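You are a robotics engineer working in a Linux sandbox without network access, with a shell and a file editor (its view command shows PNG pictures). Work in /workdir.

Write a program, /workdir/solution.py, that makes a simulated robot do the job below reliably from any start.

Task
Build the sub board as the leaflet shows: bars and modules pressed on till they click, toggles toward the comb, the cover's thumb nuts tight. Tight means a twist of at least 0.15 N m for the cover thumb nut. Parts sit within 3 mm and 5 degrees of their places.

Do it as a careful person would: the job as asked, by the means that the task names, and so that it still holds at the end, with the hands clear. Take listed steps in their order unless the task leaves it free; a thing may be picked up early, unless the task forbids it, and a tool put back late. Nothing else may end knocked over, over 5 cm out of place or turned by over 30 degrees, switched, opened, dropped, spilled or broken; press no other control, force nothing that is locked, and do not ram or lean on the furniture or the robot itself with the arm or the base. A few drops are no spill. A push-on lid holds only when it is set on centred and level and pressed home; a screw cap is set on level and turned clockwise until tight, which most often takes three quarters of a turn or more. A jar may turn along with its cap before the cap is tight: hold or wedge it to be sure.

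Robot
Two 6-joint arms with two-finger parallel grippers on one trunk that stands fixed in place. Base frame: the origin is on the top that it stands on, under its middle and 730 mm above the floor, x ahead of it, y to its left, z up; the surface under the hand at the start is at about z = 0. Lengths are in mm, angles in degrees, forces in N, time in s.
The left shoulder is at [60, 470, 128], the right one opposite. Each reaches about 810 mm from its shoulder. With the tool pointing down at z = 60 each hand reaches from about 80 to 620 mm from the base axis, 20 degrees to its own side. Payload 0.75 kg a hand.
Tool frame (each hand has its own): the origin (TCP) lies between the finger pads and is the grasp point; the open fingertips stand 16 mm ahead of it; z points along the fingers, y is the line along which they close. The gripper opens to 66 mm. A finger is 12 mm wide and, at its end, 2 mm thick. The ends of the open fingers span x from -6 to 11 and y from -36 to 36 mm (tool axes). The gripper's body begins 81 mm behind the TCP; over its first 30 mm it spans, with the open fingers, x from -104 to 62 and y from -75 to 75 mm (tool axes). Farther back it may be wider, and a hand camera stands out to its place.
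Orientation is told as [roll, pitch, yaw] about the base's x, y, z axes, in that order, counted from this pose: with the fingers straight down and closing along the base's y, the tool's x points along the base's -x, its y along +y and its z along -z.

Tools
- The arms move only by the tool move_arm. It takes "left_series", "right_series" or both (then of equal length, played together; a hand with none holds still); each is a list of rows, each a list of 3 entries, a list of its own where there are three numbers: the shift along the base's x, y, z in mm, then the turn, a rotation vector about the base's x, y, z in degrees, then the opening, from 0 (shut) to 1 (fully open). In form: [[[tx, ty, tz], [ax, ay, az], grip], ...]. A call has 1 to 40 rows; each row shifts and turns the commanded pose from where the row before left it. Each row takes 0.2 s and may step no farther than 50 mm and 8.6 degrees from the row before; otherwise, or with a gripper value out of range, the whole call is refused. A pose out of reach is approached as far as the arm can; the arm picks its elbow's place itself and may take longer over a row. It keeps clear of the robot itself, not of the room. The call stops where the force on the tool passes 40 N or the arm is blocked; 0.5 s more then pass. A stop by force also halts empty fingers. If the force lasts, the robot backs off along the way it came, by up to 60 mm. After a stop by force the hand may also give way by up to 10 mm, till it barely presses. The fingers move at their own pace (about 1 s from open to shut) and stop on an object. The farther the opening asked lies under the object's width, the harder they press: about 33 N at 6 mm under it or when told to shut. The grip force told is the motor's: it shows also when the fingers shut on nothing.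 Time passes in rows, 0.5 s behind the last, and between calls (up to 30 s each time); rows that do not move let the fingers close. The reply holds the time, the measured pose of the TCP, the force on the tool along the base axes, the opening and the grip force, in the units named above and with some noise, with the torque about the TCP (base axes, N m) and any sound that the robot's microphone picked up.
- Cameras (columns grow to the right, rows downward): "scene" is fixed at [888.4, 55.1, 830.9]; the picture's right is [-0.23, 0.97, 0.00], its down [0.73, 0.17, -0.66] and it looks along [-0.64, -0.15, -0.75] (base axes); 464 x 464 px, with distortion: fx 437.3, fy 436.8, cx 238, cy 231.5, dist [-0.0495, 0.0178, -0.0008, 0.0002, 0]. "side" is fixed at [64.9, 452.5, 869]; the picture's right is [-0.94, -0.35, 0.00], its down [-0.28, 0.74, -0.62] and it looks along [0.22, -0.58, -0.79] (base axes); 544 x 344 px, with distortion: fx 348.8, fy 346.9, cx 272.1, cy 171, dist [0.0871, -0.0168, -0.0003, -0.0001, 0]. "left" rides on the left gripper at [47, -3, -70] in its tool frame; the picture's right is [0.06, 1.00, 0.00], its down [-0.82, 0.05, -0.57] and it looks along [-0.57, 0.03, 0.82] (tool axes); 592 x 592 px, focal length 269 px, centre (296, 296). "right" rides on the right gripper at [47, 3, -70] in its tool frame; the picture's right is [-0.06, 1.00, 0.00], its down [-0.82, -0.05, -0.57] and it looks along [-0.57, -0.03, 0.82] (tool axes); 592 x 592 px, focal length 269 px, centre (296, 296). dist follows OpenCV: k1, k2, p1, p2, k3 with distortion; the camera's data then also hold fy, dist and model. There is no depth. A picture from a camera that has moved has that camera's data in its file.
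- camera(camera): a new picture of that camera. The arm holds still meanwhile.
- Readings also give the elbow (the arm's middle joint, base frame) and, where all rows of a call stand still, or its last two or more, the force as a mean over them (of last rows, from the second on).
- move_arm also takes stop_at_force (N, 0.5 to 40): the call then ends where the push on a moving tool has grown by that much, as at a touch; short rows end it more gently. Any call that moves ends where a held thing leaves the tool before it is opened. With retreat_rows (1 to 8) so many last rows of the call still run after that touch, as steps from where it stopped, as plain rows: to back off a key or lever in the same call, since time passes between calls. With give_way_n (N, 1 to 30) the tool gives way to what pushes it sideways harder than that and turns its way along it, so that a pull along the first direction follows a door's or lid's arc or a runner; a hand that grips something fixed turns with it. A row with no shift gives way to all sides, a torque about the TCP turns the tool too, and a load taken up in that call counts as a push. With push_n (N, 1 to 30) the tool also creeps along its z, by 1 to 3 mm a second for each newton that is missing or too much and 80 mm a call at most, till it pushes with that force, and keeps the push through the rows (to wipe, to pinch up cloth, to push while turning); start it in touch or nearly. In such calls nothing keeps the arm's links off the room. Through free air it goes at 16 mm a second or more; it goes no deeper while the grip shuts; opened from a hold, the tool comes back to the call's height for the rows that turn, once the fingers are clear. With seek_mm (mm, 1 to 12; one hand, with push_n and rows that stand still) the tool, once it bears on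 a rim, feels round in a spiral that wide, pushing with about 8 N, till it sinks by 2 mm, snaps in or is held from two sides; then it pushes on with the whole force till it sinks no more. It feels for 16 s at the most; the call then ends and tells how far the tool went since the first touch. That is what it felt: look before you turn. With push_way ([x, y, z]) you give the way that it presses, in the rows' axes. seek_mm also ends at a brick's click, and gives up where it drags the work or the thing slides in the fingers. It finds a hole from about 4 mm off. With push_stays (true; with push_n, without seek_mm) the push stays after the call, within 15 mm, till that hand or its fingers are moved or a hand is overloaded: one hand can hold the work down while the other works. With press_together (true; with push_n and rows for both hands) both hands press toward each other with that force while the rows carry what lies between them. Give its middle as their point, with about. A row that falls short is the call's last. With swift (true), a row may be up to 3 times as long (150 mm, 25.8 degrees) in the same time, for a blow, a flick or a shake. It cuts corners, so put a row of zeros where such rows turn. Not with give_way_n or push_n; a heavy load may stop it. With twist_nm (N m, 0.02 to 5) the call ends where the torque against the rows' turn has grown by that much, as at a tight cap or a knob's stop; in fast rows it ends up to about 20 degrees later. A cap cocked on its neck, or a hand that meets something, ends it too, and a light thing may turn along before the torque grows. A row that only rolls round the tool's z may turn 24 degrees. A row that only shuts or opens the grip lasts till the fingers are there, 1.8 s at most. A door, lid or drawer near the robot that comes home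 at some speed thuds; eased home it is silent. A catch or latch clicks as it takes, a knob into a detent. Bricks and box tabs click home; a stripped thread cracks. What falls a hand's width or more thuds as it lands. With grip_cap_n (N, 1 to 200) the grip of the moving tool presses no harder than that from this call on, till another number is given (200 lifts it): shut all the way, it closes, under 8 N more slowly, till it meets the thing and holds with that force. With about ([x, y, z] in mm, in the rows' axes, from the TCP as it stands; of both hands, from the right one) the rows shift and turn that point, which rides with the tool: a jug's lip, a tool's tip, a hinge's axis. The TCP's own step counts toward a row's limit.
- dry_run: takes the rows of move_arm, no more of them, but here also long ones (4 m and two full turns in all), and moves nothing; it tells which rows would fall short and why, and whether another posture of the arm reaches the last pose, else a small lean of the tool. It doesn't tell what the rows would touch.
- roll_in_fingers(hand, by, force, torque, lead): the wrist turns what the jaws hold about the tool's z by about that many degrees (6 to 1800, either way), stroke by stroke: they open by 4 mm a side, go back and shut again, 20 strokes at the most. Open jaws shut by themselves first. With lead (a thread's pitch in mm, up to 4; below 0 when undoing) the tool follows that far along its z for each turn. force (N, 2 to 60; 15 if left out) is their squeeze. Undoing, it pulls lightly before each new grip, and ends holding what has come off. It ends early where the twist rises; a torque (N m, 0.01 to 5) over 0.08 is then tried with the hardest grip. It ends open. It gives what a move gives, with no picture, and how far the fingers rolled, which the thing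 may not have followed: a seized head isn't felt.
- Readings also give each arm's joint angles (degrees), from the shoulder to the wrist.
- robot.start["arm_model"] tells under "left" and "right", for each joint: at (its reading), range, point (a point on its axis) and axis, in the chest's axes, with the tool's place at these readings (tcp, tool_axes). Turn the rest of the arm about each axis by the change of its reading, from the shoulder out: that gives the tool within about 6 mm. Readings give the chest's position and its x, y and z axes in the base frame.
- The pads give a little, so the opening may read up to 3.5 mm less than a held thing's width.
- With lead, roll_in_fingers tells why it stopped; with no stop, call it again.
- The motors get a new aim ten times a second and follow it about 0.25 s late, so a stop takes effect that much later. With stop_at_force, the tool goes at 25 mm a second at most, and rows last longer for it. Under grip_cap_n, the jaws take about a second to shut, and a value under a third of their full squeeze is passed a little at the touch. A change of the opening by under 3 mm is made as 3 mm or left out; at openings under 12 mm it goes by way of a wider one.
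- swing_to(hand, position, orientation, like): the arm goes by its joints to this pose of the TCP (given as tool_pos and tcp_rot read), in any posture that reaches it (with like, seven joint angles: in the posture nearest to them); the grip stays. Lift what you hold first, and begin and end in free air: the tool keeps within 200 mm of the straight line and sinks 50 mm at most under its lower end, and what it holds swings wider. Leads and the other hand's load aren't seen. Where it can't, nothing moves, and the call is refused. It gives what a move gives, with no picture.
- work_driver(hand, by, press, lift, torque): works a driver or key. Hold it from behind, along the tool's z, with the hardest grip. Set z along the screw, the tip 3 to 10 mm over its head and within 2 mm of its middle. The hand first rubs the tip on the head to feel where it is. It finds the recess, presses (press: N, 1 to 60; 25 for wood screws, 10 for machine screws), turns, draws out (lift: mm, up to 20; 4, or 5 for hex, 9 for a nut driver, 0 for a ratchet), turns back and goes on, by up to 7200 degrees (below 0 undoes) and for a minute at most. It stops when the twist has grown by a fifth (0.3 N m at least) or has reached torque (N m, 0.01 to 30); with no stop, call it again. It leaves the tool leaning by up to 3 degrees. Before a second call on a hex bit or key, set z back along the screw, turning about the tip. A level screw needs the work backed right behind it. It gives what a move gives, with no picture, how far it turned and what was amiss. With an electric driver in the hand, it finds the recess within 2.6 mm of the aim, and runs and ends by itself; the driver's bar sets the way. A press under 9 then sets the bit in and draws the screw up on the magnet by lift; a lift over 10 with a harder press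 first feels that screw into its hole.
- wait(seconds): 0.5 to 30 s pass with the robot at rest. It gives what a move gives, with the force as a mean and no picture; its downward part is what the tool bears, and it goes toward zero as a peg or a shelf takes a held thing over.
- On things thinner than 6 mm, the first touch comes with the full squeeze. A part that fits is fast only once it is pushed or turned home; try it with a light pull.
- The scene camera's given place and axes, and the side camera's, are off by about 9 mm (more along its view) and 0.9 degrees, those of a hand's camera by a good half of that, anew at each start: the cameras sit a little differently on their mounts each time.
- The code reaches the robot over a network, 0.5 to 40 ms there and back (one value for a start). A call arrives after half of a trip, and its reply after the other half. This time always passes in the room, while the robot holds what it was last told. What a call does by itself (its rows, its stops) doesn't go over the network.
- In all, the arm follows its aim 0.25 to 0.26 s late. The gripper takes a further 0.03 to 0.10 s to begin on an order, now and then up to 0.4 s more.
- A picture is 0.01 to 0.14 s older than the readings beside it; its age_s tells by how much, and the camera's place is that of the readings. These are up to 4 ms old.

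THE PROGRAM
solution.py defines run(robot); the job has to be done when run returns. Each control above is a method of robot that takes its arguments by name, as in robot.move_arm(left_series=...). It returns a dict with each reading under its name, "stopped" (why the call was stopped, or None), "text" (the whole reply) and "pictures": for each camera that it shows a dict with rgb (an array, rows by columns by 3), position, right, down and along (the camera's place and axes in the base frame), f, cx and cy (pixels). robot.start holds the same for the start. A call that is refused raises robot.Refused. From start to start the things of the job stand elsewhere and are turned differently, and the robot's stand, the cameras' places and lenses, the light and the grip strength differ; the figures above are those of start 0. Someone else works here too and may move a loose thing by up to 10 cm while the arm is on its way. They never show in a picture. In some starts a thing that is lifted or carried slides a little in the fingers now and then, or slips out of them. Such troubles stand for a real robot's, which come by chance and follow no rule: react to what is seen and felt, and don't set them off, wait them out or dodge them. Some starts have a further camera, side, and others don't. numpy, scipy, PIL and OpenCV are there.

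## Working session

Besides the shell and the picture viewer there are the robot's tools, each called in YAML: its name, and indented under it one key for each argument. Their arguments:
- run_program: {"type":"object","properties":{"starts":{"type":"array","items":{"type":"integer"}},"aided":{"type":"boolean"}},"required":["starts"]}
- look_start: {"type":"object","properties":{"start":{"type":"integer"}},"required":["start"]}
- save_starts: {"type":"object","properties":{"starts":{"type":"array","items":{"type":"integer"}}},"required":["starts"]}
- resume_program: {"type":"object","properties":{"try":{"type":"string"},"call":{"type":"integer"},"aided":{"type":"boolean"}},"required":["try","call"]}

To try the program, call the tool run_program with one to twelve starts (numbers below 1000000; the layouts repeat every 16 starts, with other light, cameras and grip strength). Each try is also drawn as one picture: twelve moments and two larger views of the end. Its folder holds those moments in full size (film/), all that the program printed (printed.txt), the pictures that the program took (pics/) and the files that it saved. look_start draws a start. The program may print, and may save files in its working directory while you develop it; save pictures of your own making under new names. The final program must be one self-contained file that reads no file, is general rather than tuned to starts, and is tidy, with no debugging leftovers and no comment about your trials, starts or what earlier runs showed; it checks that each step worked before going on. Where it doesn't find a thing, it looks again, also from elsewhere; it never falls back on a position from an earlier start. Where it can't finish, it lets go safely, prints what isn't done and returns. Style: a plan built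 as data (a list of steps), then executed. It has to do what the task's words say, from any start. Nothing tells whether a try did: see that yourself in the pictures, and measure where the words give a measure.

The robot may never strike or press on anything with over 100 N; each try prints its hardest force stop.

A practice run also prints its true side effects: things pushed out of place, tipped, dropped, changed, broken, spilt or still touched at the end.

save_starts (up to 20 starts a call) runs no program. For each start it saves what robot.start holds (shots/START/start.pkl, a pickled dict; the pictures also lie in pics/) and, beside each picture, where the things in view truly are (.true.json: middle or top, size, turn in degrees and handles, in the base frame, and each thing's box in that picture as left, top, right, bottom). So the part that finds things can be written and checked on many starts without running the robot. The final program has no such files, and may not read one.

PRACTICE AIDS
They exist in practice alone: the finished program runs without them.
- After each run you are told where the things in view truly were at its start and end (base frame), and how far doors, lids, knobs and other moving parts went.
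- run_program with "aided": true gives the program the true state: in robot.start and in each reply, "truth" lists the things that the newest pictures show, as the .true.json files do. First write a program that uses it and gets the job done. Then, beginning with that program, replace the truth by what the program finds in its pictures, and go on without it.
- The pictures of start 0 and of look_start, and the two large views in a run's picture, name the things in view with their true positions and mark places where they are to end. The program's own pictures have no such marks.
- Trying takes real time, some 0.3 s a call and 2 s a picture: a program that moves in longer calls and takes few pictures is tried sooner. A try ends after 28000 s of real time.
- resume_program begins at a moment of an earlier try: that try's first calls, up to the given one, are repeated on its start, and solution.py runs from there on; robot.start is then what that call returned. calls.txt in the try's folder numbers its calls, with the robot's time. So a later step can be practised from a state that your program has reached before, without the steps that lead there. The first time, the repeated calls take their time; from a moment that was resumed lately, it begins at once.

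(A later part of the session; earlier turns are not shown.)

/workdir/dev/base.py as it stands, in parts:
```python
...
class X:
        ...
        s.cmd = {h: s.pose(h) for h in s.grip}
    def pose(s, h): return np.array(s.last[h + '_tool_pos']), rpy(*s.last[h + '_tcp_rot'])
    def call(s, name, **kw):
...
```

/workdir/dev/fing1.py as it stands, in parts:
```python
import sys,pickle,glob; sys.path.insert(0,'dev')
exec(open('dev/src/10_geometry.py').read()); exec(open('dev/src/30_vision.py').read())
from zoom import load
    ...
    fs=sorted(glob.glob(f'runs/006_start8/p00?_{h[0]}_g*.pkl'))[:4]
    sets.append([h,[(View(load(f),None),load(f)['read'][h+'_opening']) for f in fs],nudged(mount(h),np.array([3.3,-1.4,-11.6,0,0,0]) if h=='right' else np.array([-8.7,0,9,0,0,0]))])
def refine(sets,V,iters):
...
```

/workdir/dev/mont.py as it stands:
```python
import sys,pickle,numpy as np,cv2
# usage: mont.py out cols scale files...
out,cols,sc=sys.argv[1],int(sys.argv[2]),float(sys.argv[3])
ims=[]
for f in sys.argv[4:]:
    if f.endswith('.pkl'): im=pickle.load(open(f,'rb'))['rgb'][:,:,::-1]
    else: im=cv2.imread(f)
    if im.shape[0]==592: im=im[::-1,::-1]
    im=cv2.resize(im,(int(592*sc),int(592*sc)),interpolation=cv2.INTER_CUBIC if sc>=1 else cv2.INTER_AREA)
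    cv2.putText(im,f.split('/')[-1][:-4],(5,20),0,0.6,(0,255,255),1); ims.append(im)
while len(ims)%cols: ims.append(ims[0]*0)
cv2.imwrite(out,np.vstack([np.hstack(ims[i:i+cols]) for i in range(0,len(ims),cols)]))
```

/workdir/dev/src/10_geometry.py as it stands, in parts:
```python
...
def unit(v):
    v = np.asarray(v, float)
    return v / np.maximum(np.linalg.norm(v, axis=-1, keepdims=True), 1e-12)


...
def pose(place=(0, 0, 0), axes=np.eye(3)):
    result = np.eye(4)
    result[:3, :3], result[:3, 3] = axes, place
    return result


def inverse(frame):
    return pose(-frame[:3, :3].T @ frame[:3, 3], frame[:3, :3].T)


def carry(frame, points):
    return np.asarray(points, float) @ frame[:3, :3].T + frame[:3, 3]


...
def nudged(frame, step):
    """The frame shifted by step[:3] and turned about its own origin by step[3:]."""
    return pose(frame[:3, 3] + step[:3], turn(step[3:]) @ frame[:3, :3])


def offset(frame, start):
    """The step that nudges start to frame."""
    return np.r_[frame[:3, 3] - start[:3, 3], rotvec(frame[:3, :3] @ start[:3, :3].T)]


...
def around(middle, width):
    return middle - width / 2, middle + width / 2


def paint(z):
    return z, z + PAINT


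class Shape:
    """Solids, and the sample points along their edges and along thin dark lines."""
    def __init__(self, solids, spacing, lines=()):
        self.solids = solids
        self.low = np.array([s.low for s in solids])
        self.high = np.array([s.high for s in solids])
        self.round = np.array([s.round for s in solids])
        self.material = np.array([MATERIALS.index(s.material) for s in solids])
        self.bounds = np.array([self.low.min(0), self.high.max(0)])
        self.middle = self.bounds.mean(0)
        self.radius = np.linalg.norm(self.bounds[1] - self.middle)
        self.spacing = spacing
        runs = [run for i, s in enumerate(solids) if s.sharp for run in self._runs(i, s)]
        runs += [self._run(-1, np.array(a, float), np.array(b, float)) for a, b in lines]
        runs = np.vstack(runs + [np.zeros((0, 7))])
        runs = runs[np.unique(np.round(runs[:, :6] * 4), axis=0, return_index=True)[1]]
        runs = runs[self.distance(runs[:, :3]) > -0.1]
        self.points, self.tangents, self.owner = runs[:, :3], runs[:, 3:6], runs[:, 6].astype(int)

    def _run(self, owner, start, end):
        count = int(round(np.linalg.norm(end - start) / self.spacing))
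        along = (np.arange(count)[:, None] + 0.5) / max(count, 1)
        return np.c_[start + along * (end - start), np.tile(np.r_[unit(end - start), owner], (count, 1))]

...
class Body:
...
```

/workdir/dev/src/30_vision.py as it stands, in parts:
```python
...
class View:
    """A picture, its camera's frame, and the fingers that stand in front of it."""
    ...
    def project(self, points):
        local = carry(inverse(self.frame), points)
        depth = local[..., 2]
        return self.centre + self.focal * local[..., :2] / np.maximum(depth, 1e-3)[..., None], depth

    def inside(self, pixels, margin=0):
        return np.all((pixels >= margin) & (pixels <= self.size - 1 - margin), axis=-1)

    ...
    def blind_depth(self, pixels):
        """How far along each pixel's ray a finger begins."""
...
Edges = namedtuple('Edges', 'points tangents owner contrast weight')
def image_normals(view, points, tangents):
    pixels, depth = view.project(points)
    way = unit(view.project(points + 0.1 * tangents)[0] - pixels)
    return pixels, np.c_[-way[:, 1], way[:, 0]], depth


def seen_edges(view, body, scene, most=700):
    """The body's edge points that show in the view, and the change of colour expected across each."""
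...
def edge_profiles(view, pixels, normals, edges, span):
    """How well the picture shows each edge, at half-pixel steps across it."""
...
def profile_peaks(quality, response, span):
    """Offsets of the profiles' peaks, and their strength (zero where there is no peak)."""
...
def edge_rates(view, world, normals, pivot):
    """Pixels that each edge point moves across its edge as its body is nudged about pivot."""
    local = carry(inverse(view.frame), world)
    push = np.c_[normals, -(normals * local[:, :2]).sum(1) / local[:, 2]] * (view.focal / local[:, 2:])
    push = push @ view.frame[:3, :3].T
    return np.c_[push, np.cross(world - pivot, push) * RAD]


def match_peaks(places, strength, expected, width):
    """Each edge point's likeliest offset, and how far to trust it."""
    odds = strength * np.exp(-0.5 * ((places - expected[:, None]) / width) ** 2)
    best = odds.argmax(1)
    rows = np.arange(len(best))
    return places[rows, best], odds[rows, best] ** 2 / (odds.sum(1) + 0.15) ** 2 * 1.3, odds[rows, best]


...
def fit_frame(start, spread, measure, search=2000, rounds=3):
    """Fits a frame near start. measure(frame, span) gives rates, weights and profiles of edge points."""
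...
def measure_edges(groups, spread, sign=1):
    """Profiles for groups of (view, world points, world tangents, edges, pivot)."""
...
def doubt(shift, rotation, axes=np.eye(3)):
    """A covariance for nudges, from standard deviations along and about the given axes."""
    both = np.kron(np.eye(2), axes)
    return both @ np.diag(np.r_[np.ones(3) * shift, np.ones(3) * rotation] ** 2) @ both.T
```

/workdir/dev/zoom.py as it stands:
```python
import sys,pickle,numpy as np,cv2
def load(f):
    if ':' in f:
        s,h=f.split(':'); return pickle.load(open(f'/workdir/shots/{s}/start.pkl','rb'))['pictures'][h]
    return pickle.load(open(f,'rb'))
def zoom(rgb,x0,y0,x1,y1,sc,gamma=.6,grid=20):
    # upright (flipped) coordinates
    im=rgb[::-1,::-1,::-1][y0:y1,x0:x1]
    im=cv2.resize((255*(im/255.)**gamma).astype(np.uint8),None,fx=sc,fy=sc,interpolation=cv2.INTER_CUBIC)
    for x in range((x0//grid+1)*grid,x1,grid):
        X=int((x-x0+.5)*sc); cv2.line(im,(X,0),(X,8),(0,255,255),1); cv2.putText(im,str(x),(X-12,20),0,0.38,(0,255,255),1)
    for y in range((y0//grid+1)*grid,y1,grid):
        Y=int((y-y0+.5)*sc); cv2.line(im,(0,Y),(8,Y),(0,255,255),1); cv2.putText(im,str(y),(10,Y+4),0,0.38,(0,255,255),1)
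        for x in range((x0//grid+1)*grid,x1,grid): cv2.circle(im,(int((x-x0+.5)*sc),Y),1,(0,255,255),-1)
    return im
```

View /workdir/v/a.png

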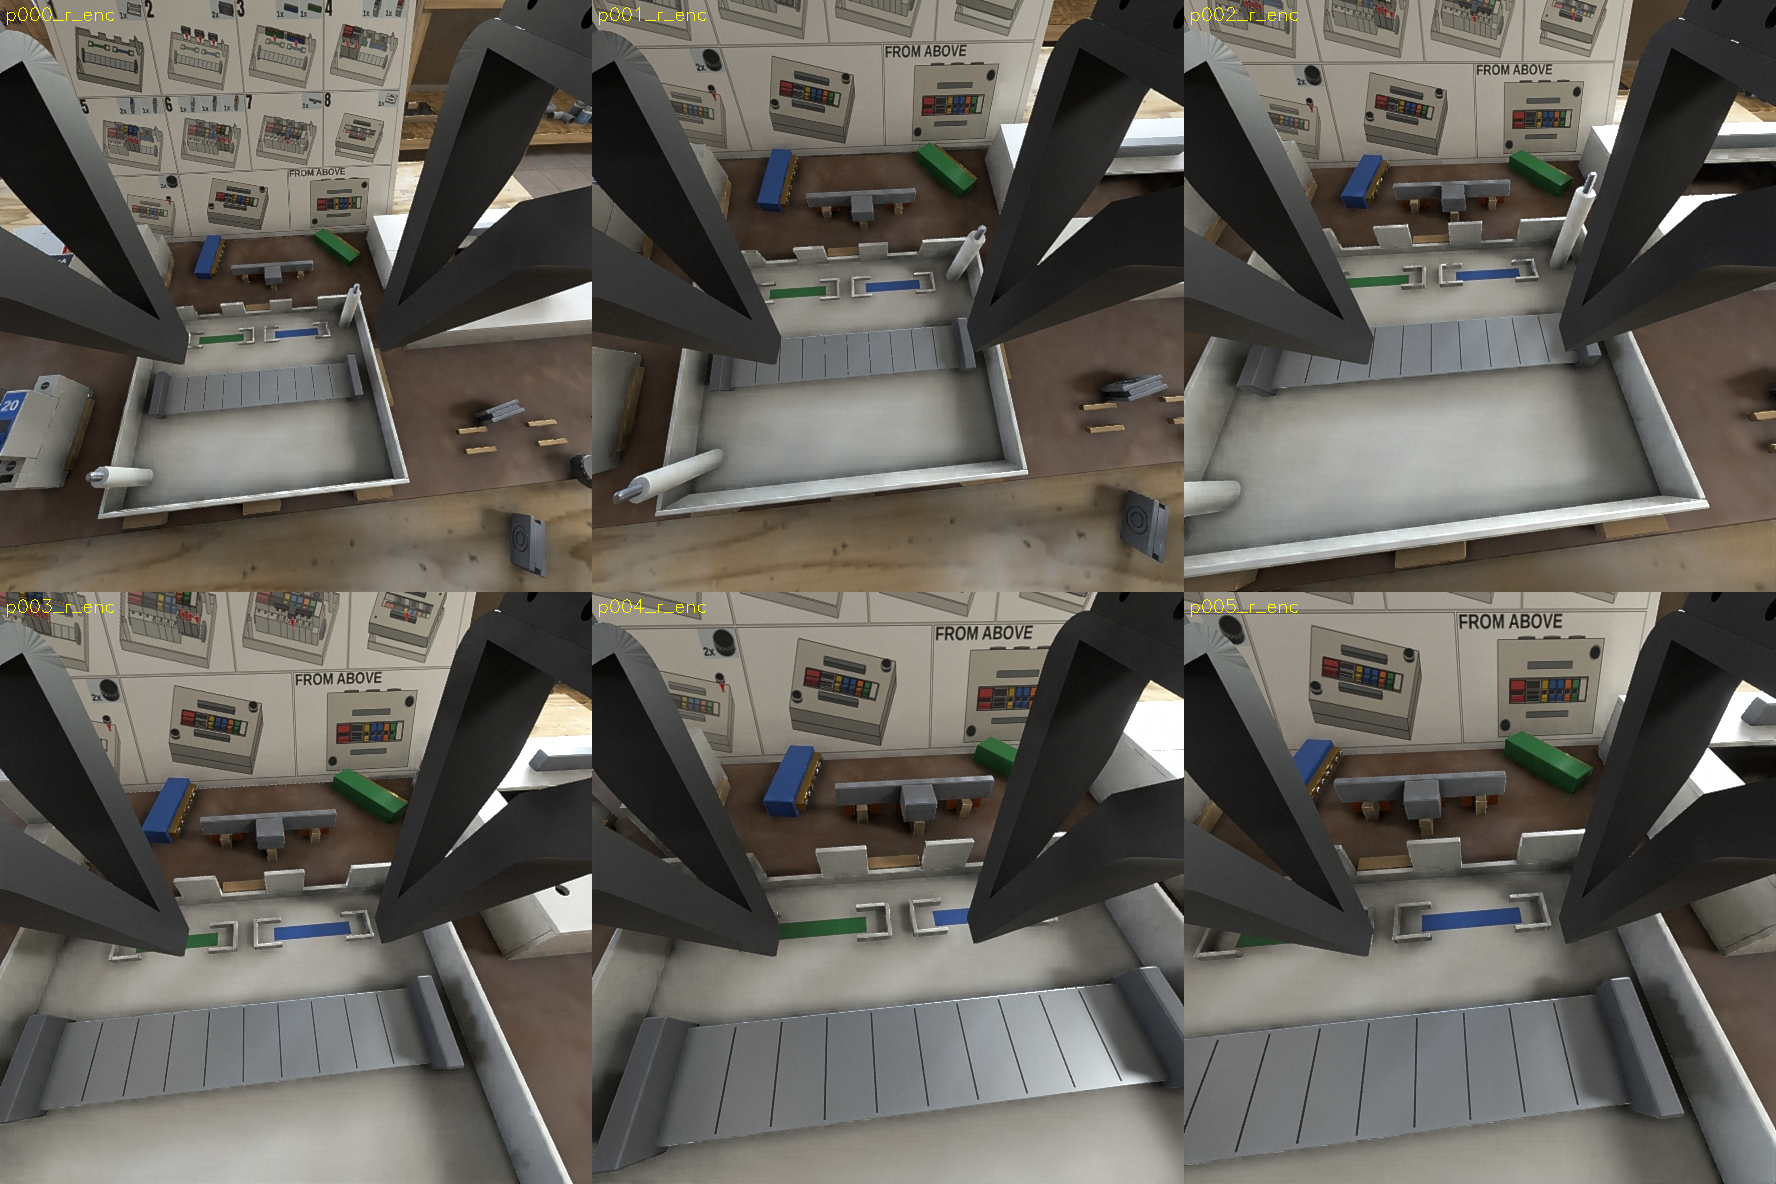

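```bash
cd /workdir; python3 dev/mont.py v/a.png 3 1 runs/004_start0/p00[789]*.pkl runs/004_start0/p01[012]*.pkl
```

```text
(no output)
```

View /workdir/v/a.png

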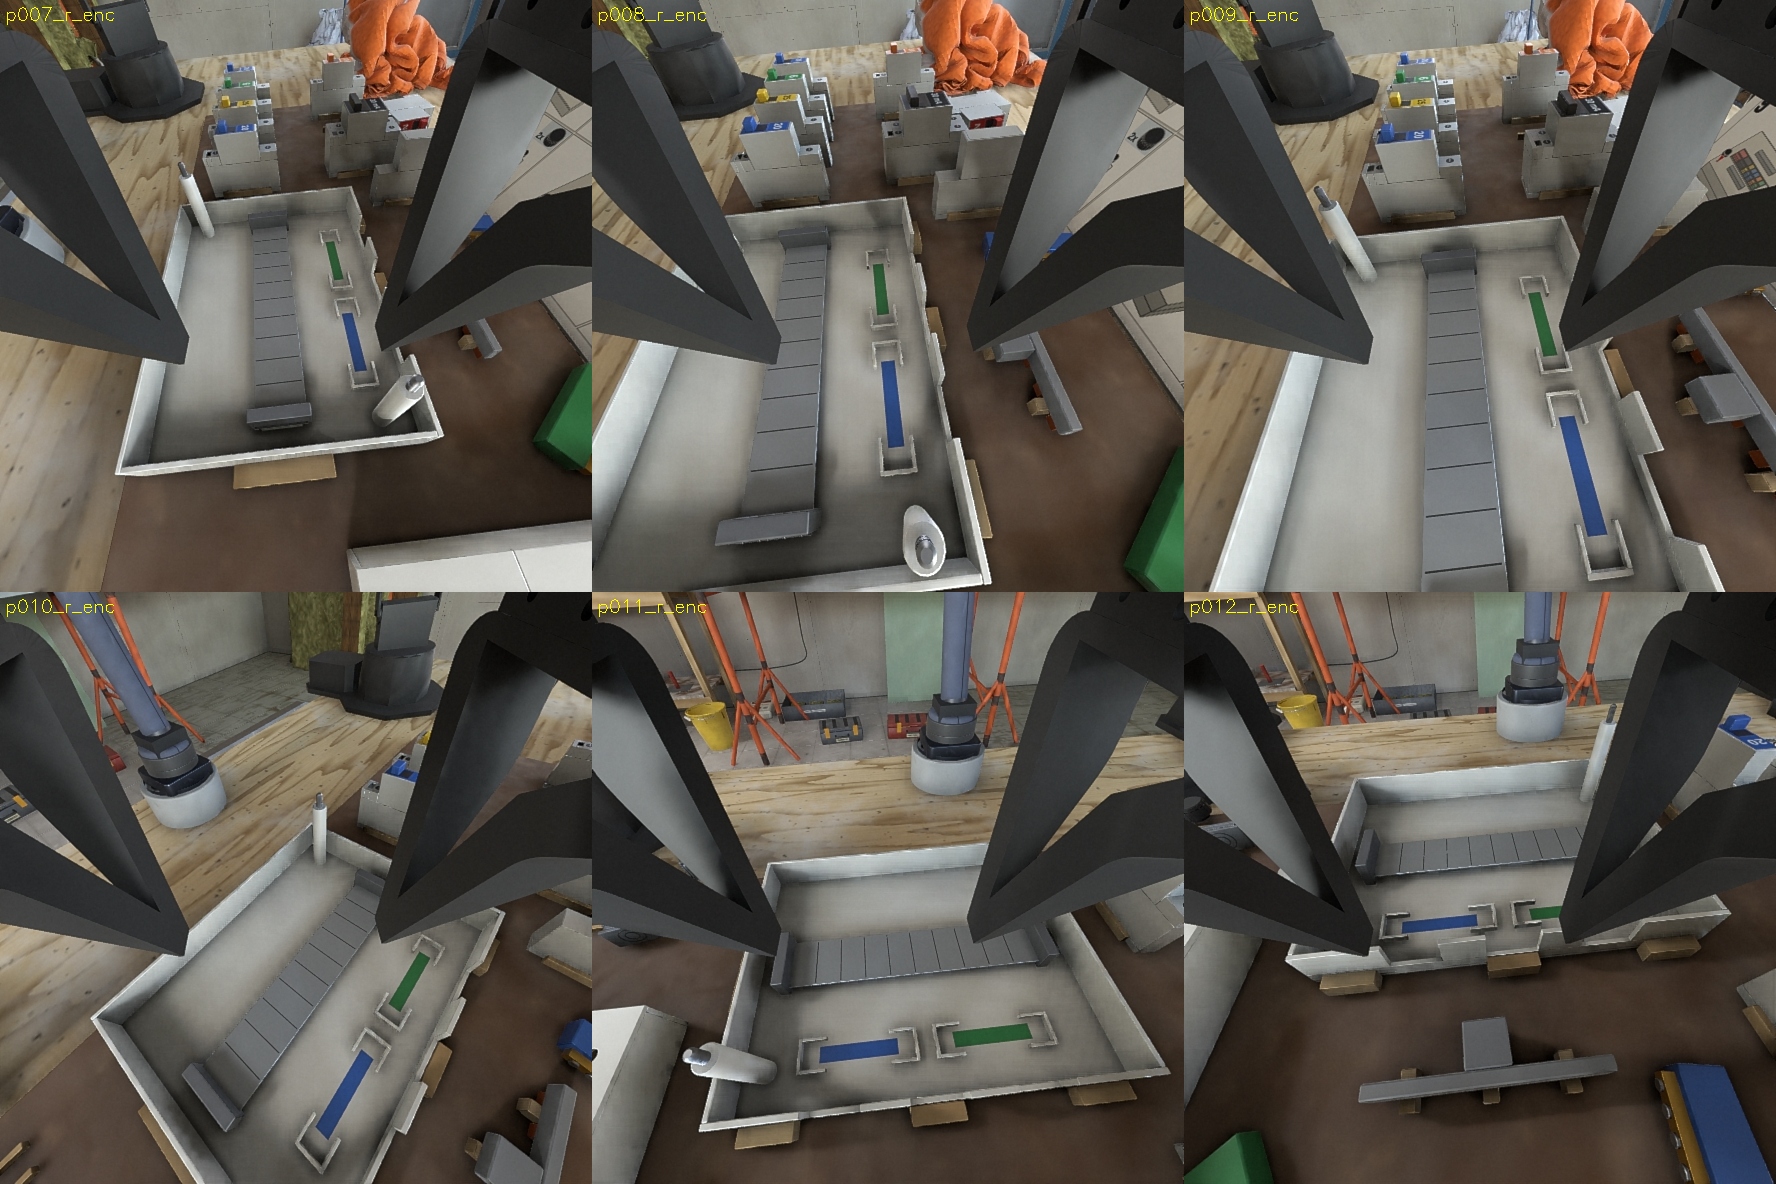

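```bash
cd /workdir; python3 - <<'E'
s=open('dev/src/10_geometry.py').read()
s=s.replace("runs += [self._run(-1, np.array(a, float), np.array(b, float)) for a, b in lines]","runs += [self._run(-1 - i, np.array(a, float), np.array(b, float)) for i, (a, b) in enumerate(lines)]")
open('dev/src/10_geometry.py','w').write(s)
E
cat > dev/ba.py <<'E'
import sys,pickle,glob; sys.path.insert(0,'/workdir/dev')
exec(open('/workdir/dev/src/10_geometry.py').read()); exec(open('/workdir/dev/src/30_vision.py').read())
from zoom import load,zoom
from scipy.optimize import least_squares
np.set_printoptions(precision=2,suppress=True,linewidth=220)
R0=np.diag([-1.,1,-1])
def mount(h):
    s=1 if h=='right' else -1
    al=unit([-.572,-.035*s,.82]); r=np.array([-.06*s,1,0.]); r=unit(r-al*(r@al))
    return pose([47.4,3*s,-70],np.c_[r,np.cross(al,r),al])
V=np.array([(-4.88,-.16,15.36),(4.89,.29,16.64),(-30.29,6.97,-53.9),(13.11,20.33,-25.94),(-1.84,2,-2.68),(-21.1,7.39,-55.95),(15.23,6.26,-39.66)])
LINES=[(0,2,.03,.95,24,1),(0,1,.2,.8,4,1),(1,3,.04,.85,20,1),(4,5,.05,.9,12,.4),(1,6,.1,.9,8,.15)]
def fsamples(op):
    P=[];U=[];W=[]
    for s in (1,-1):
        for a,b,t0,t1,n,w in LINES:
            for t in np.linspace(t0,t1,n):
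                P.append(((1-t)*V[a]+t*V[b])*[1,s,1]+[0,s*op/2,0]); U.append(unit(V[b]-V[a])*[1,s,1]); W.append(w)
    return np.array(P),np.array(U),np.array(W)
def calmount(h,ds):
    views=[(View(d,None),d['read'][h+'_opening'] if 'read' in d else 66.) for d in ds]; M=mount(h)
    def measure(frame,wide):
        g=[]
        for v,op in views:
            v.frame=frame; P,U,W=fsamples(op); px,d=v.project(P); k=v.inside(px,4)
            g.append((v,P[k],U[k],Edges(P[k],U[k],np.zeros(k.sum(),int),np.zeros((k.sum(),3)),W[k]),v.eye))
        return measure_edges(g,wide,-1)
    return fit_frame(M,doubt([3,3,8],.4,M[:3,:3]),measure,4000,5)
HULL=np.array([V[0],V[1],V[0]+[0,2.5,0],V[1]+[0,2.5,0],V[2],V[3],V[3]+[3,8,-15],(-32,8,-62),(-25,12,-75),(-25,30,-75),(-10,35,-60),(24,6,-58),(20,35,-60)])
def blinds(M,op):
    return [ConvexHull(carry(inverse(M),HULL*[1,s,1]+[0,s*op/2,0])).equations for s in (1,-1)]
def toolpose(rd,h): return pose(rd[h+'_tool_pos'],Rotation.from_euler('xyz',rd[h+'_tcp_rot'],degrees=True).as_matrix()@R0)
def mkview(f,M):
    d=load(f); h=d['cam']; T=toolpose(d['read'],h); v=View(d,T@M[h],blinds(M[h],d['read'][h+'_opening'])); v.kin=v.frame.copy(); v.name=f; v.hand=h; v.read=d['read']; return v
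def overlay(v,bodies,sc=1,crop=None,gamma=.7,flip=True,showblind=False,scene=None,r=.7):
    im=(255*(np.clip(v.rgb,0,255)/255)**gamma).astype(np.uint8)[:,:,::-1].copy()
    if showblind:
        g=np.mgrid[0:im.shape[0],0:im.shape[1]].reshape(2,-1).T[:,::-1].astype(float); m=np.isfinite(v.blind_depth(g)).reshape(im.shape[:2]).astype(np.uint8)
        im[(cv2.dilate(m,np.ones((3,3),np.uint8))-m)>0]=(255,0,255)
    pts=[v.project(carry(b.frame,seen_edges(v,b,scene or bodies,5000).points))[0] for b in bodies]
    H,W=im.shape[:2]
    if flip: im=im[::-1,::-1]; pts=[np.array([W-1,H-1])-p for p in pts]
    x0,y0,x1,y1=crop or (0,0,W,H)
    pad=600; im=cv2.copyMakeBorder(np.ascontiguousarray(im),pad,pad,pad,pad,0)[y0+pad:y1+pad,x0+pad:x1+pad]
    im=cv2.resize(im,None,fx=sc,fy=sc,interpolation=cv2.INTER_CUBIC)
    for i,P in enumerate(pts):
        for p in P: cv2.circle(im,tuple(np.int32(((p-[x0,y0]+.5)*sc-.5)*16)),int(16*r),[(0,0,255),(0,255,0),(255,0,255),(0,255,255),(255,255,0)][i%5],-1,cv2.LINE_AA,4)
    cv2.putText(im,getattr(v,'name','').split('/')[-1][:4],(3,14),0,.5,(0,255,255),1)
    return im
def closeup(v,point,radius,size=400,bodies=(),**kw):
    p,d=v.project(np.array(point,float)); p=v.size-1-p; R=max(10,int(radius*v.focal/d)); x,y=int(p[0]),int(p[1])
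    return cv2.resize(overlay(v,bodies,size/(2*R),(x-R,y-R,x+R,y+R),**kw),(size,size))
def sheet(ims,cols,out='/workdir/v/a.png'):
    ims=list(ims)
    while len(ims)%cols: ims.append(ims[0]*0)
    cv2.imwrite(out,np.vstack([np.hstack(ims[i:i+cols]) for i in range(0,len(ims),cols)]))
class Par(dict):
    __getattr__=dict.__getitem__
def mkbodies(build,P): return [Body(n,Shape(s,sp,l),F) for n,s,l,sp,F in build(P)]
def placed(spec,base,own,pts):
    n,s,l,sp,F=spec; n0,s0,l0,sp0,F0=base; out=pts.copy(); k=own>=0
    lo0=np.array([b.low for b in s0]); hi0=np.array([b.high for b in s0]); lo=np.array([b.low for b in s]); hi=np.array([b.high for b in s])
    t=(pts[k]-lo0[own[k]])/np.maximum((hi0-lo0)[own[k]],1e-9); out[k]=lo[own[k]]+t*(hi-lo)[own[k]]
    if (~k).any():
        L0=np.array(l0,float)[-1-own[~k]]; L=np.array(l,float)[-1-own[~k]]
        t=np.linalg.norm(pts[~k]-L0[:,0],axis=1)/np.linalg.norm(L0[:,1]-L0[:,0],axis=1); out[~k]=L[:,0]+t[:,None]*(L[:,1]-L[:,0])
    return carry(F,out)
def adjust(build,P,free,views,widths,prior=3.,cams=True,most=1500,only=None,show=True,campri=(30,10)):
    P0=Par(P); free=list(free); n=len(views) if cams else 0; N=6*n+len(free)
    for w in widths:
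        specs=build(P); bodies=mkbodies(build,P); H=np.zeros((N,N)); g=np.zeros(N); pert=[]
        for k in free: Q=Par(P); Q[k]+=.01; pert.append(build(Q))
        moves=[[any(not np.array_equal(a.low,b.low) or not np.array_equal(a.high,b.high) for a,b in zip(q[j][1],specs[j][1])) or not np.array_equal(q[j][4],specs[j][4]) or not np.array_equal(np.array(q[j][2]),np.array(specs[j][2])) for j in range(len(specs))] for q in pert]
        ss=sw=0; span=int(3*w+3); sc=[]
        for i,v in enumerate(views):
            s1=s2=0
            for j,b in enumerate(bodies):
                if only and b.name not in only: continue
                E=seen_edges(v,b,bodies,most)
                if len(E.points)<3: continue
                W=carry(b.frame,E.points); px,nm,d=image_normals(v,W,E.tangents@b.frame[:3,:3].T)
                q,r=edge_profiles(v,px,nm,E,span); pl,st=profile_peaks(q,r,span); t,tr,od=match_peaks(pl,st,np.zeros(len(W)),w)
                J=np.zeros((len(W),N))
                if cams: J[:,6*i:6*i+6]=-edge_rates(v,W,nm,v.eye)
                for m in range(len(free)):
                    if moves[m][j]: J[:,6*n+m]=((v.project(placed(pert[m][j],specs[j],E.owner,E.points))[0]-px)*nm).sum(1)/.01
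                wt=tr*E.weight; H+=(J.T*wt)@J; g+=(J.T*wt)@t; ss+=wt@t**2; sw+=wt.sum(); s1+=od@E.weight; s2+=E.weight.sum()
            sc.append(s1/max(s2,1e-9))
            if cams: S=np.diag([1/campri[0]**2]*3+[1/campri[1]**2]*3); H[6*i:6*i+6,6*i:6*i+6]+=S; g[6*i:6*i+6]-=S@offset(v.frame,v.kin)
        for m,k in enumerate(free): H[6*n+m,6*n+m]+=1/prior**2; g[6*n+m]-=(P[k]-P0[k])/prior**2
        x=np.linalg.solve(H,g)
        for i in range(n): views[i].frame=nudged(views[i].frame,x[6*i:6*i+6])
        for m,k in enumerate(free): P[k]+=x[6*n+m]
    sd=np.sqrt(np.diag(np.linalg.inv(H)))[6*n:]
    if show:
        print('rms %.2f'%np.sqrt(ss/sw),'scores',np.array(sc)); print(', '.join(f'{k}={P[k]:.2f}'+(f'(±{s:.1f})' if s>.3 else '') for k,s in zip(free,sd)))
def byclicks(points,P,free,views,clicks,cams=True,prior=15.):
    F0=[v.frame.copy() for v in views]; n=len(views) if cams else 0; P0=Par(P)
    def res(x):
        for k,val in zip(free,x[6*n:]): P[k]=val
        pts=points(P); out=[(x[6*n:]-[P0[k] for k in free])/prior]
        for i,v in enumerate(views):
            if cams:
                v.frame=nudged(F0[i],x[6*i:6*i+6]); out.append(offset(v.frame,v.kin)/[10,10,10,3,3,3])
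            for k,c in clicks[i].items(): out.append((v.size-1-v.project(np.array(pts[k],float))[0]-c)/1.5)
        return np.concatenate(out)
    r=least_squares(res,np.r_[np.zeros(6*n),[P[k] for k in free]],loss='soft_l1'); e=res(r.x)
    print('click rms',np.sqrt((e**2).mean()),'max',abs(e).max(),', '.join(f'{k}={P[k]:.1f}' for k in free))
E
cat > dev/m1.py <<'E'
from ba import *
fs=sorted(glob.glob('/workdir/runs/004_start0/p*.pkl'))
M={}
for h,idx in (('right',[0,3,7,11,22]),('left',[31,33,41,45])):
    M[h],fit=calmount(h,[load(fs[i]) for i in idx]); print(h,offset(M[h],mount(h)),fit.score)
views=[mkview(f,M) for f in fs[:49]]
P=Par(lx=180,ly=235,top=43,sx=75,sy=103,sz=95,rx=300,rz=25.5,pitch=18,rw=35)
def points(P):
    d={'NL':(300-P.lx/2,-113+P.ly/2,P.top),'NR':(300-P.lx/2,-113-P.ly/2,P.top),'FL':(300+P.lx/2,-113+P.ly/2,P.top),'FR':(300+P.lx/2,-113-P.ly/2,P.top),'SN':(300-P.sx,-113+P.sy,P.sz),'SF':(300+P.sx,-113-P.sy,P.sz)}
    for k in range(1,10): d[f'L{k}n']=(P.rx-P.rw/2,-113+(5-k)*P.pitch,P.rz); d[f'L{k}f']=(P.rx+P.rw/2,-113+(5-k)*P.pitch,P.rz)
    return d
C={0:dict(NL=(99,517),NR=(408,482),SN=(88,477),SF=(356,285),L5n=(258,403),L5f=(258,371)),1:dict(NL=(63,516),NR=(435,472),SN=(23,497),SF=(391,227),L5n=(251,377),L5f=(249,333)),
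2:dict(NR=(523,506),SF=(409,173),L5f=(247,324),L5n=(248,372)),3:dict(L1f=(102,430),L1n=(82,510),L9f=(375,399),L9n=(393,471)),4:dict(L1f=(144,435),L1n=(124,541),L9f=(485,397),L9n=(529,488)),
5:dict(L9f=(370,408),L9n=(393,512),L3f=(85,442),L3n=(57,557)),
7:dict(NR=(117,474),FR=(442,436),FL=(352,187),NL=(182,205),SN=(181,162),SF=(420,381)),8:dict(FL=(313,197),FR=(398,584),SF=(334,548),L9n=(159,471),L9f=(225,465)),9:dict(FL=(380,217),SN=(134,186),L1n=(243,292),L1f=(293,288)),
10:dict(NR=(93,426),FL=(503,317),SN=(320,200)),11:dict(NR=(174,271),FR=(107,540),FL=(577,481),SF=(94,463)),12:dict(FR=(102,368),FL=(545,320),NR=(166,189),SN=(429,112))}
byclicks(points,P,[k for k in P if k not in('ly',)],[views[i] for i in C],list(C.values()))
for i in C: print(i,offset(views[i].frame,views[i].kin))
pickle.dump((M,[v.frame for v in views]),open('/workdir/dev/cams0.pkl','wb'))
E
cd dev; time python3 m1.py
```

```text
right [-6.69 -4.96  0.38 -0.23 -0.67  0.29] 0.8504069770636842
left [-5.97 -3.16 -0.81  0.    0.39 -0.31] 0.8099158005601511
click rms 0.8898342800593024 max 2.9361016069677732 lx=177.6, top=43.0, sx=65.1, sy=100.0, sz=94.8, rx=300.5, rz=22.7, pitch=18.4, rw=33.0
0 [ 14.92 -28.6    0.87   0.68   2.38  -1.45]
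1 [ 12.42 -24.64   1.01   0.05   2.04  -1.5 ]
2 [ 12.8  -25.5    1.71   0.98   2.22  -1.5 ]
3 [  9.01 -22.32   2.57   0.02   0.99  -2.15]
4 [  8.83 -22.66   2.5    0.46   0.56  -1.87]
5 [ 17.52 -25.26   1.     1.24   4.81  -2.02]
7 [ 11.11 -26.12  -1.5   -0.2    1.46  -1.63]
8 [ 12.12 -29.36  -3.29   0.67   1.78  -1.25]
9 [  8.25 -19.47   2.16  -2.28   0.39  -1.95]
10 [ 14.19 -25.69  -0.7   -1.21   1.03  -1.89]
11 [ 15.65 -23.98  -2.77  -0.42   1.14  -1.63]
12 [ 17.28 -22.06  -2.34  -0.82   1.58  -1.63]
real	0m9.191s
user	0m11.576s
sys	0m0.521s
```

```bash
cd /workdir/dev; cat > m2.py <<'E'
from ba import *
fs=sorted(glob.glob('/workdir/runs/004_start0/p*.pkl'))
M,FR=pickle.load(open('cams0.pkl','rb')); views=[mkview(f,M) for f in fs[:49]]
for v,F in zip(views,FR): v.frame=F
P=Par(lx=177.6,ly=235,top=43,t=3,fl=18,sx=65,sy=100,sz=95,pz=85,pd=12,sd=5,rx=0.5,ry=0,rz=23,pitch=18.4,rw=33,ew=8,el=36,ez=33,eg=0,
 hx=55,hy=43,hl=72,hw=16,ht=2,ha=15,hz=26,gl=45,gw=9,ny=0,np=55,nw=30,nz=26,cx=300,cy=-113)
def enclosure(P):
    hx,hy=P.lx/2,P.ly/2
    s=[box(P.lx,P.ly,(15,P.fl),'case'),box((-hx,-hx+P.t),P.ly,(15,P.top),'case'),box((hx-P.t,hx),P.ly,(15,P.nz),'case')]
    ys=[-hy]+[P.ny+k*P.np+e*P.nw/2 for k in(-1,0,1) for e in(-1,1)]+[hy]
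    s+=[box((hx-P.t,hx),ys[i:i+2],(15,P.top),'case') for i in (0,2,4,6)]
    s.append(box(around(P.rx,P.rw),around(P.ry,10*P.pitch+2*P.eg),(P.fl,P.rz),'steel'))
    for e,c in((1,'green'),(-1,'blue')):
        s+=[box(P.lx,(e*hy,e*(hy-P.t)),(15,P.top),'case'),rod(-e*P.sx,e*P.sy,P.pd,(P.fl,P.pz),'white'),rod(-e*P.sx,e*P.sy,P.sd,(P.pz,P.sz),'steel')]
        s.append(box(around(P.rx,P.el),P.ry+e*(5*P.pitch+P.eg+np.array([0,P.ew])),(P.fl,P.ez),'grey'))
        s.append(box(around(P.hx,P.gw),around(e*P.hy,P.gl),paint(P.fl),c))
        for f in(1,-1):
            y=e*P.hy+f*P.hl/2; s.append(box(around(P.hx,P.hw+2*P.ht),(y,y+f*P.ht),(P.fl,P.hz),'case'))
            s+=[box(P.hx+g*(P.hw/2+np.array([0,P.ht])),(y,y-f*P.ha),(P.fl,P.hz),'case') for g in(1,-1)]
    l=[((P.rx-P.rw/2+1,P.ry+k*P.pitch,P.rz),(P.rx+P.rw/2-1,P.ry+k*P.pitch,P.rz)) for k in range(-4,5)]
    return s,l
def build(P):
    s,l=enclosure(P)
    return [('enc',s,l,3,pose([P.cx,P.cy,0])),('board',[box((185,515),(-520,330),(0,15),'board',False)],[],5,pose())]
if __name__=='__main__':
    vs=[views[i] for i in (0,1,2,3,4,5,7,8,9,10,11,12)]
    B=mkbodies(build,P)
    sheet([overlay(views[i],B,1,showblind=True) for i in (3,9,11)]+[overlay(views[i],B,2,c) for i,c in((4,(150,200,446,496)),(8,(150,296,446,592)),(12,(80,200,376,496)))],3)
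E
time python3 m2.py
```

```text
real	0m1.982s
user	0m2.050s
sys	0m0.581s
```

View /workdir/v/a.png

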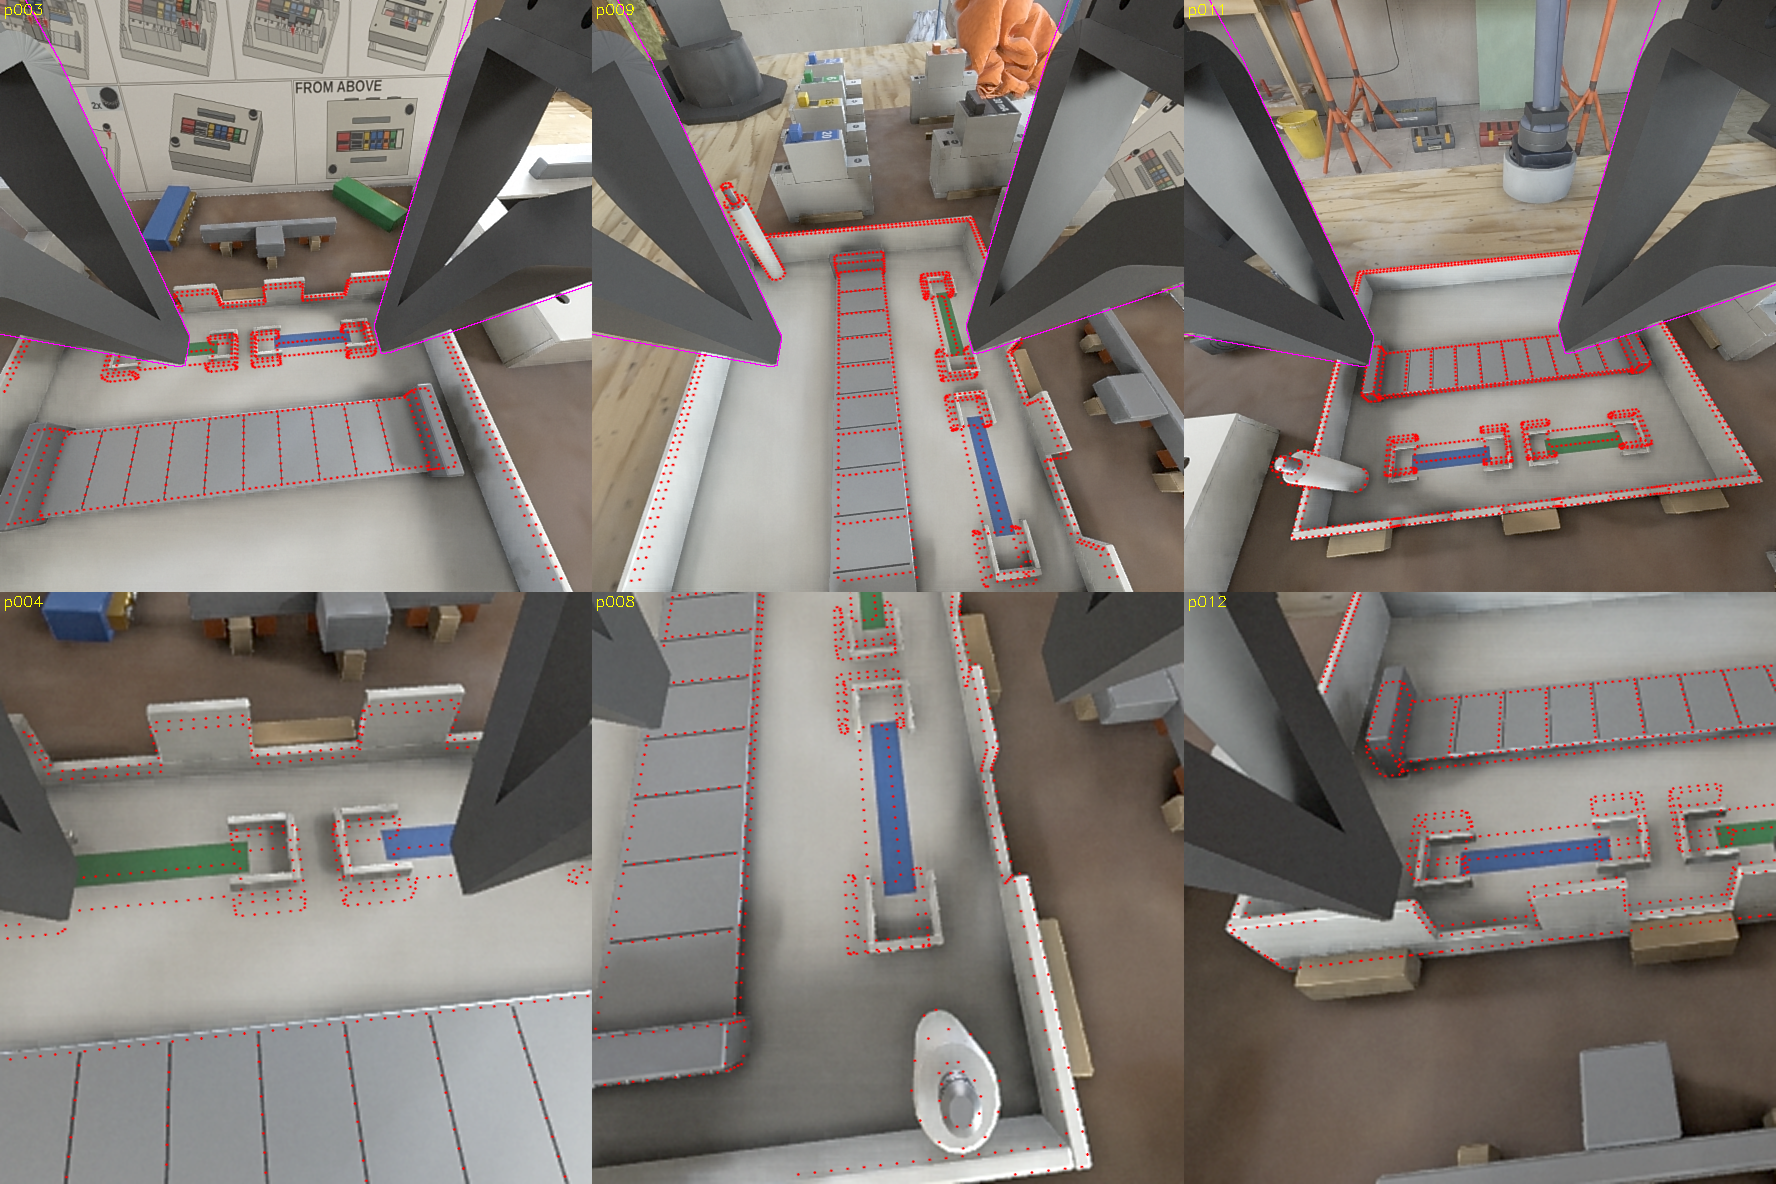

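```bash
cd /workdir/dev; cat > m3.py <<'E'
from m2 import *
P.update(hx=60,hw=14.6,gw=8,hl=71,hz=27,nz=28,ez=35,rw=35,ew=7)
vs=[views[i] for i in (0,1,2,3,4,5,7,8,9,10,11,12)]
adjust(build,P,[k for k in P if k not in('cx','cy','ly','top')],vs,[4,3,3,2,2,1.5,1.5,1,1,1])
B=mkbodies(build,P)
sheet([overlay(views[i],B,2,c) for i,c in((3,(296,240,592,536)),(9,(110,170,406,466)),(11,(60,270,356,566)),(4,(150,200,446,496)),(8,(150,296,446,592)),(12,(80,200,376,496)))],3)
pickle.dump((M,[v.frame for v in views]),open('/workdir/dev/cams1.pkl','wb'))
E
time python3 m3.py
```

```text
rms 0.42 scores [0.83 0.82 0.64 0.83 0.86 0.83 0.74 0.76 0.77 0.76 0.76 0.68]
lx=179.94, t=2.80, fl=15.01, sx=65.91, sy=99.97, sz=93.84, pz=82.73, pd=12.00, sd=4.80, rx=-0.07, ry=0.12, rz=22.15, pitch=18.07, rw=34.98, ew=8.14, el=39.48, ez=36.30, eg=0.30, hx=59.92, hy=43.07, hl=71.37, hw=15.30, ht=1.87, ha=15.48, hz=19.92, gl=49.95, gw=8.91, ny=0.09, np=55.23, nw=29.96, nz=22.52
real	0m5.562s
user	0m8.496s
sys	0m0.551s
```

View /workdir/v/a.png

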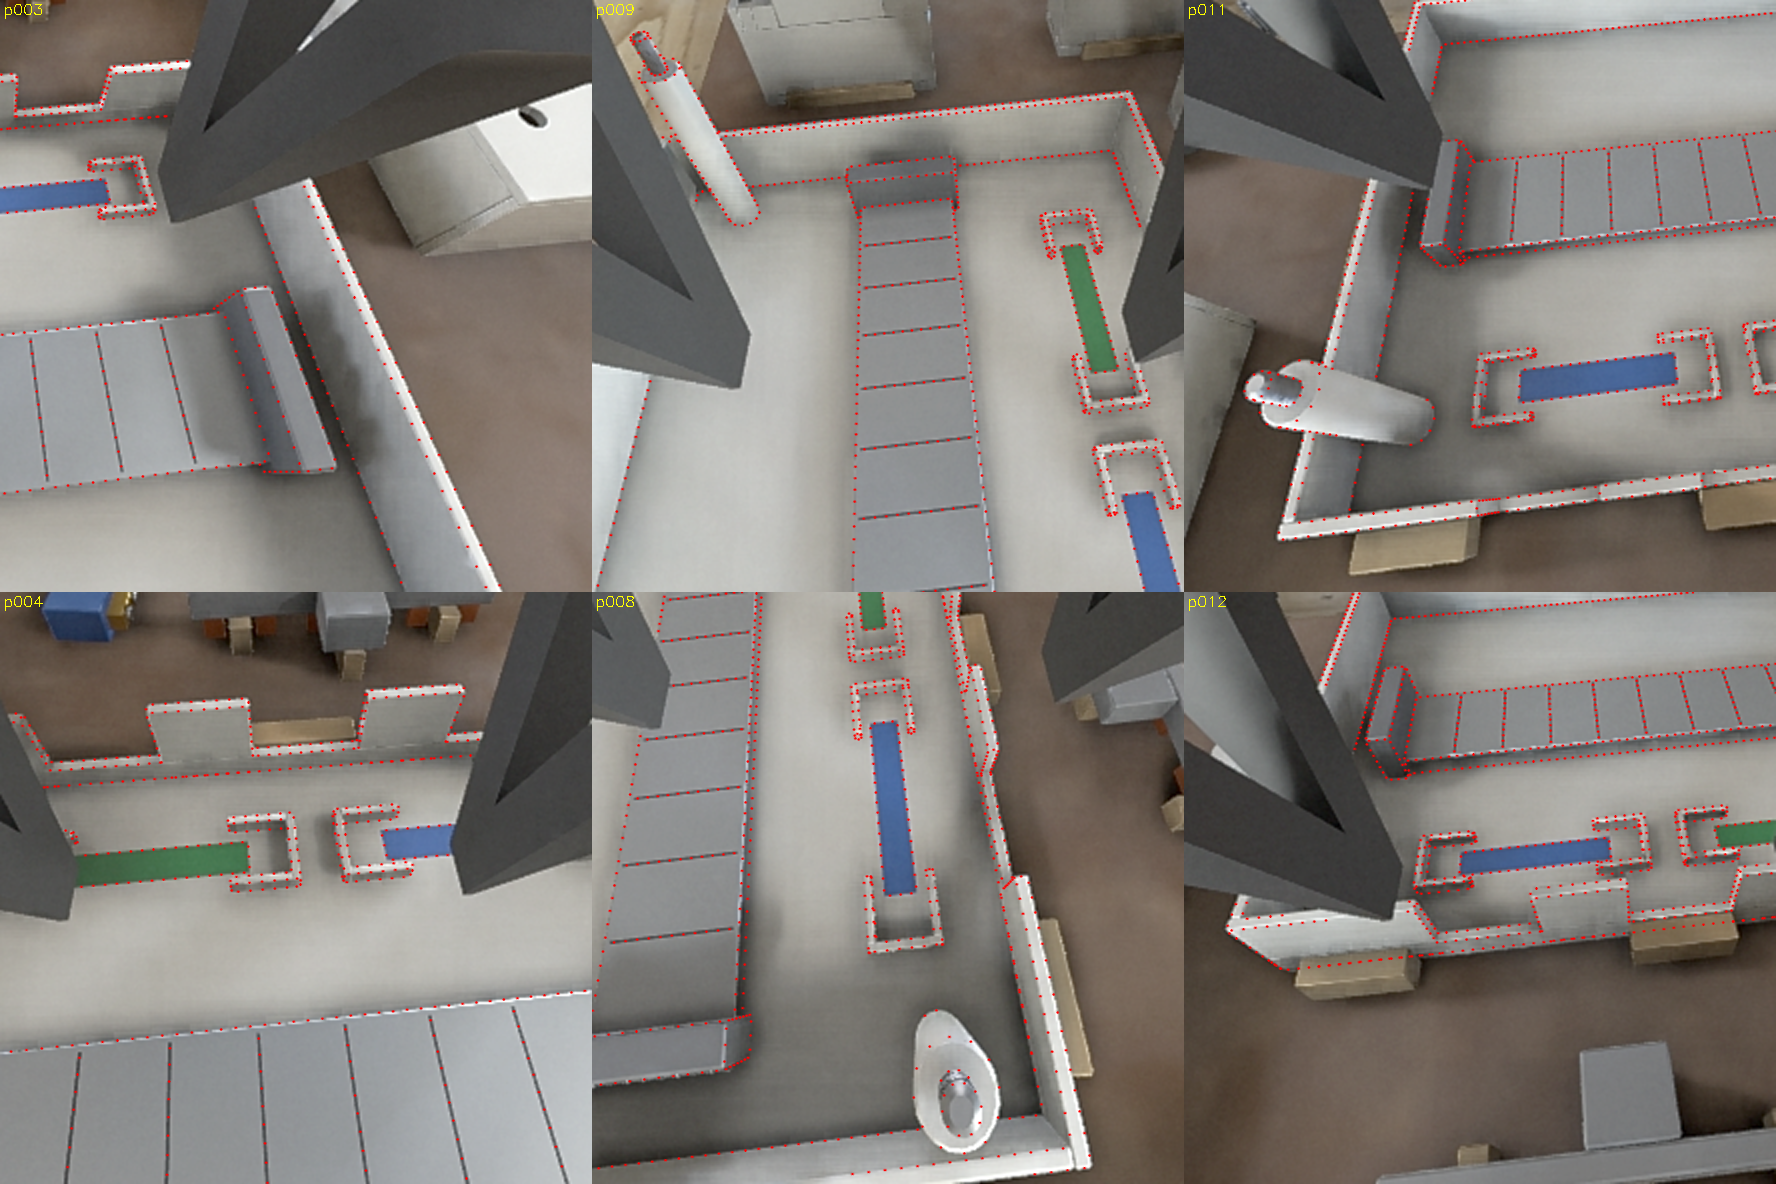

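```bash
cd /workdir; python3 dev/mont.py v/a.png 3 1 runs/004_start0/p03[2579]*.pkl runs/004_start0/p04[17]*.pkl
```

```text
(no output)
```

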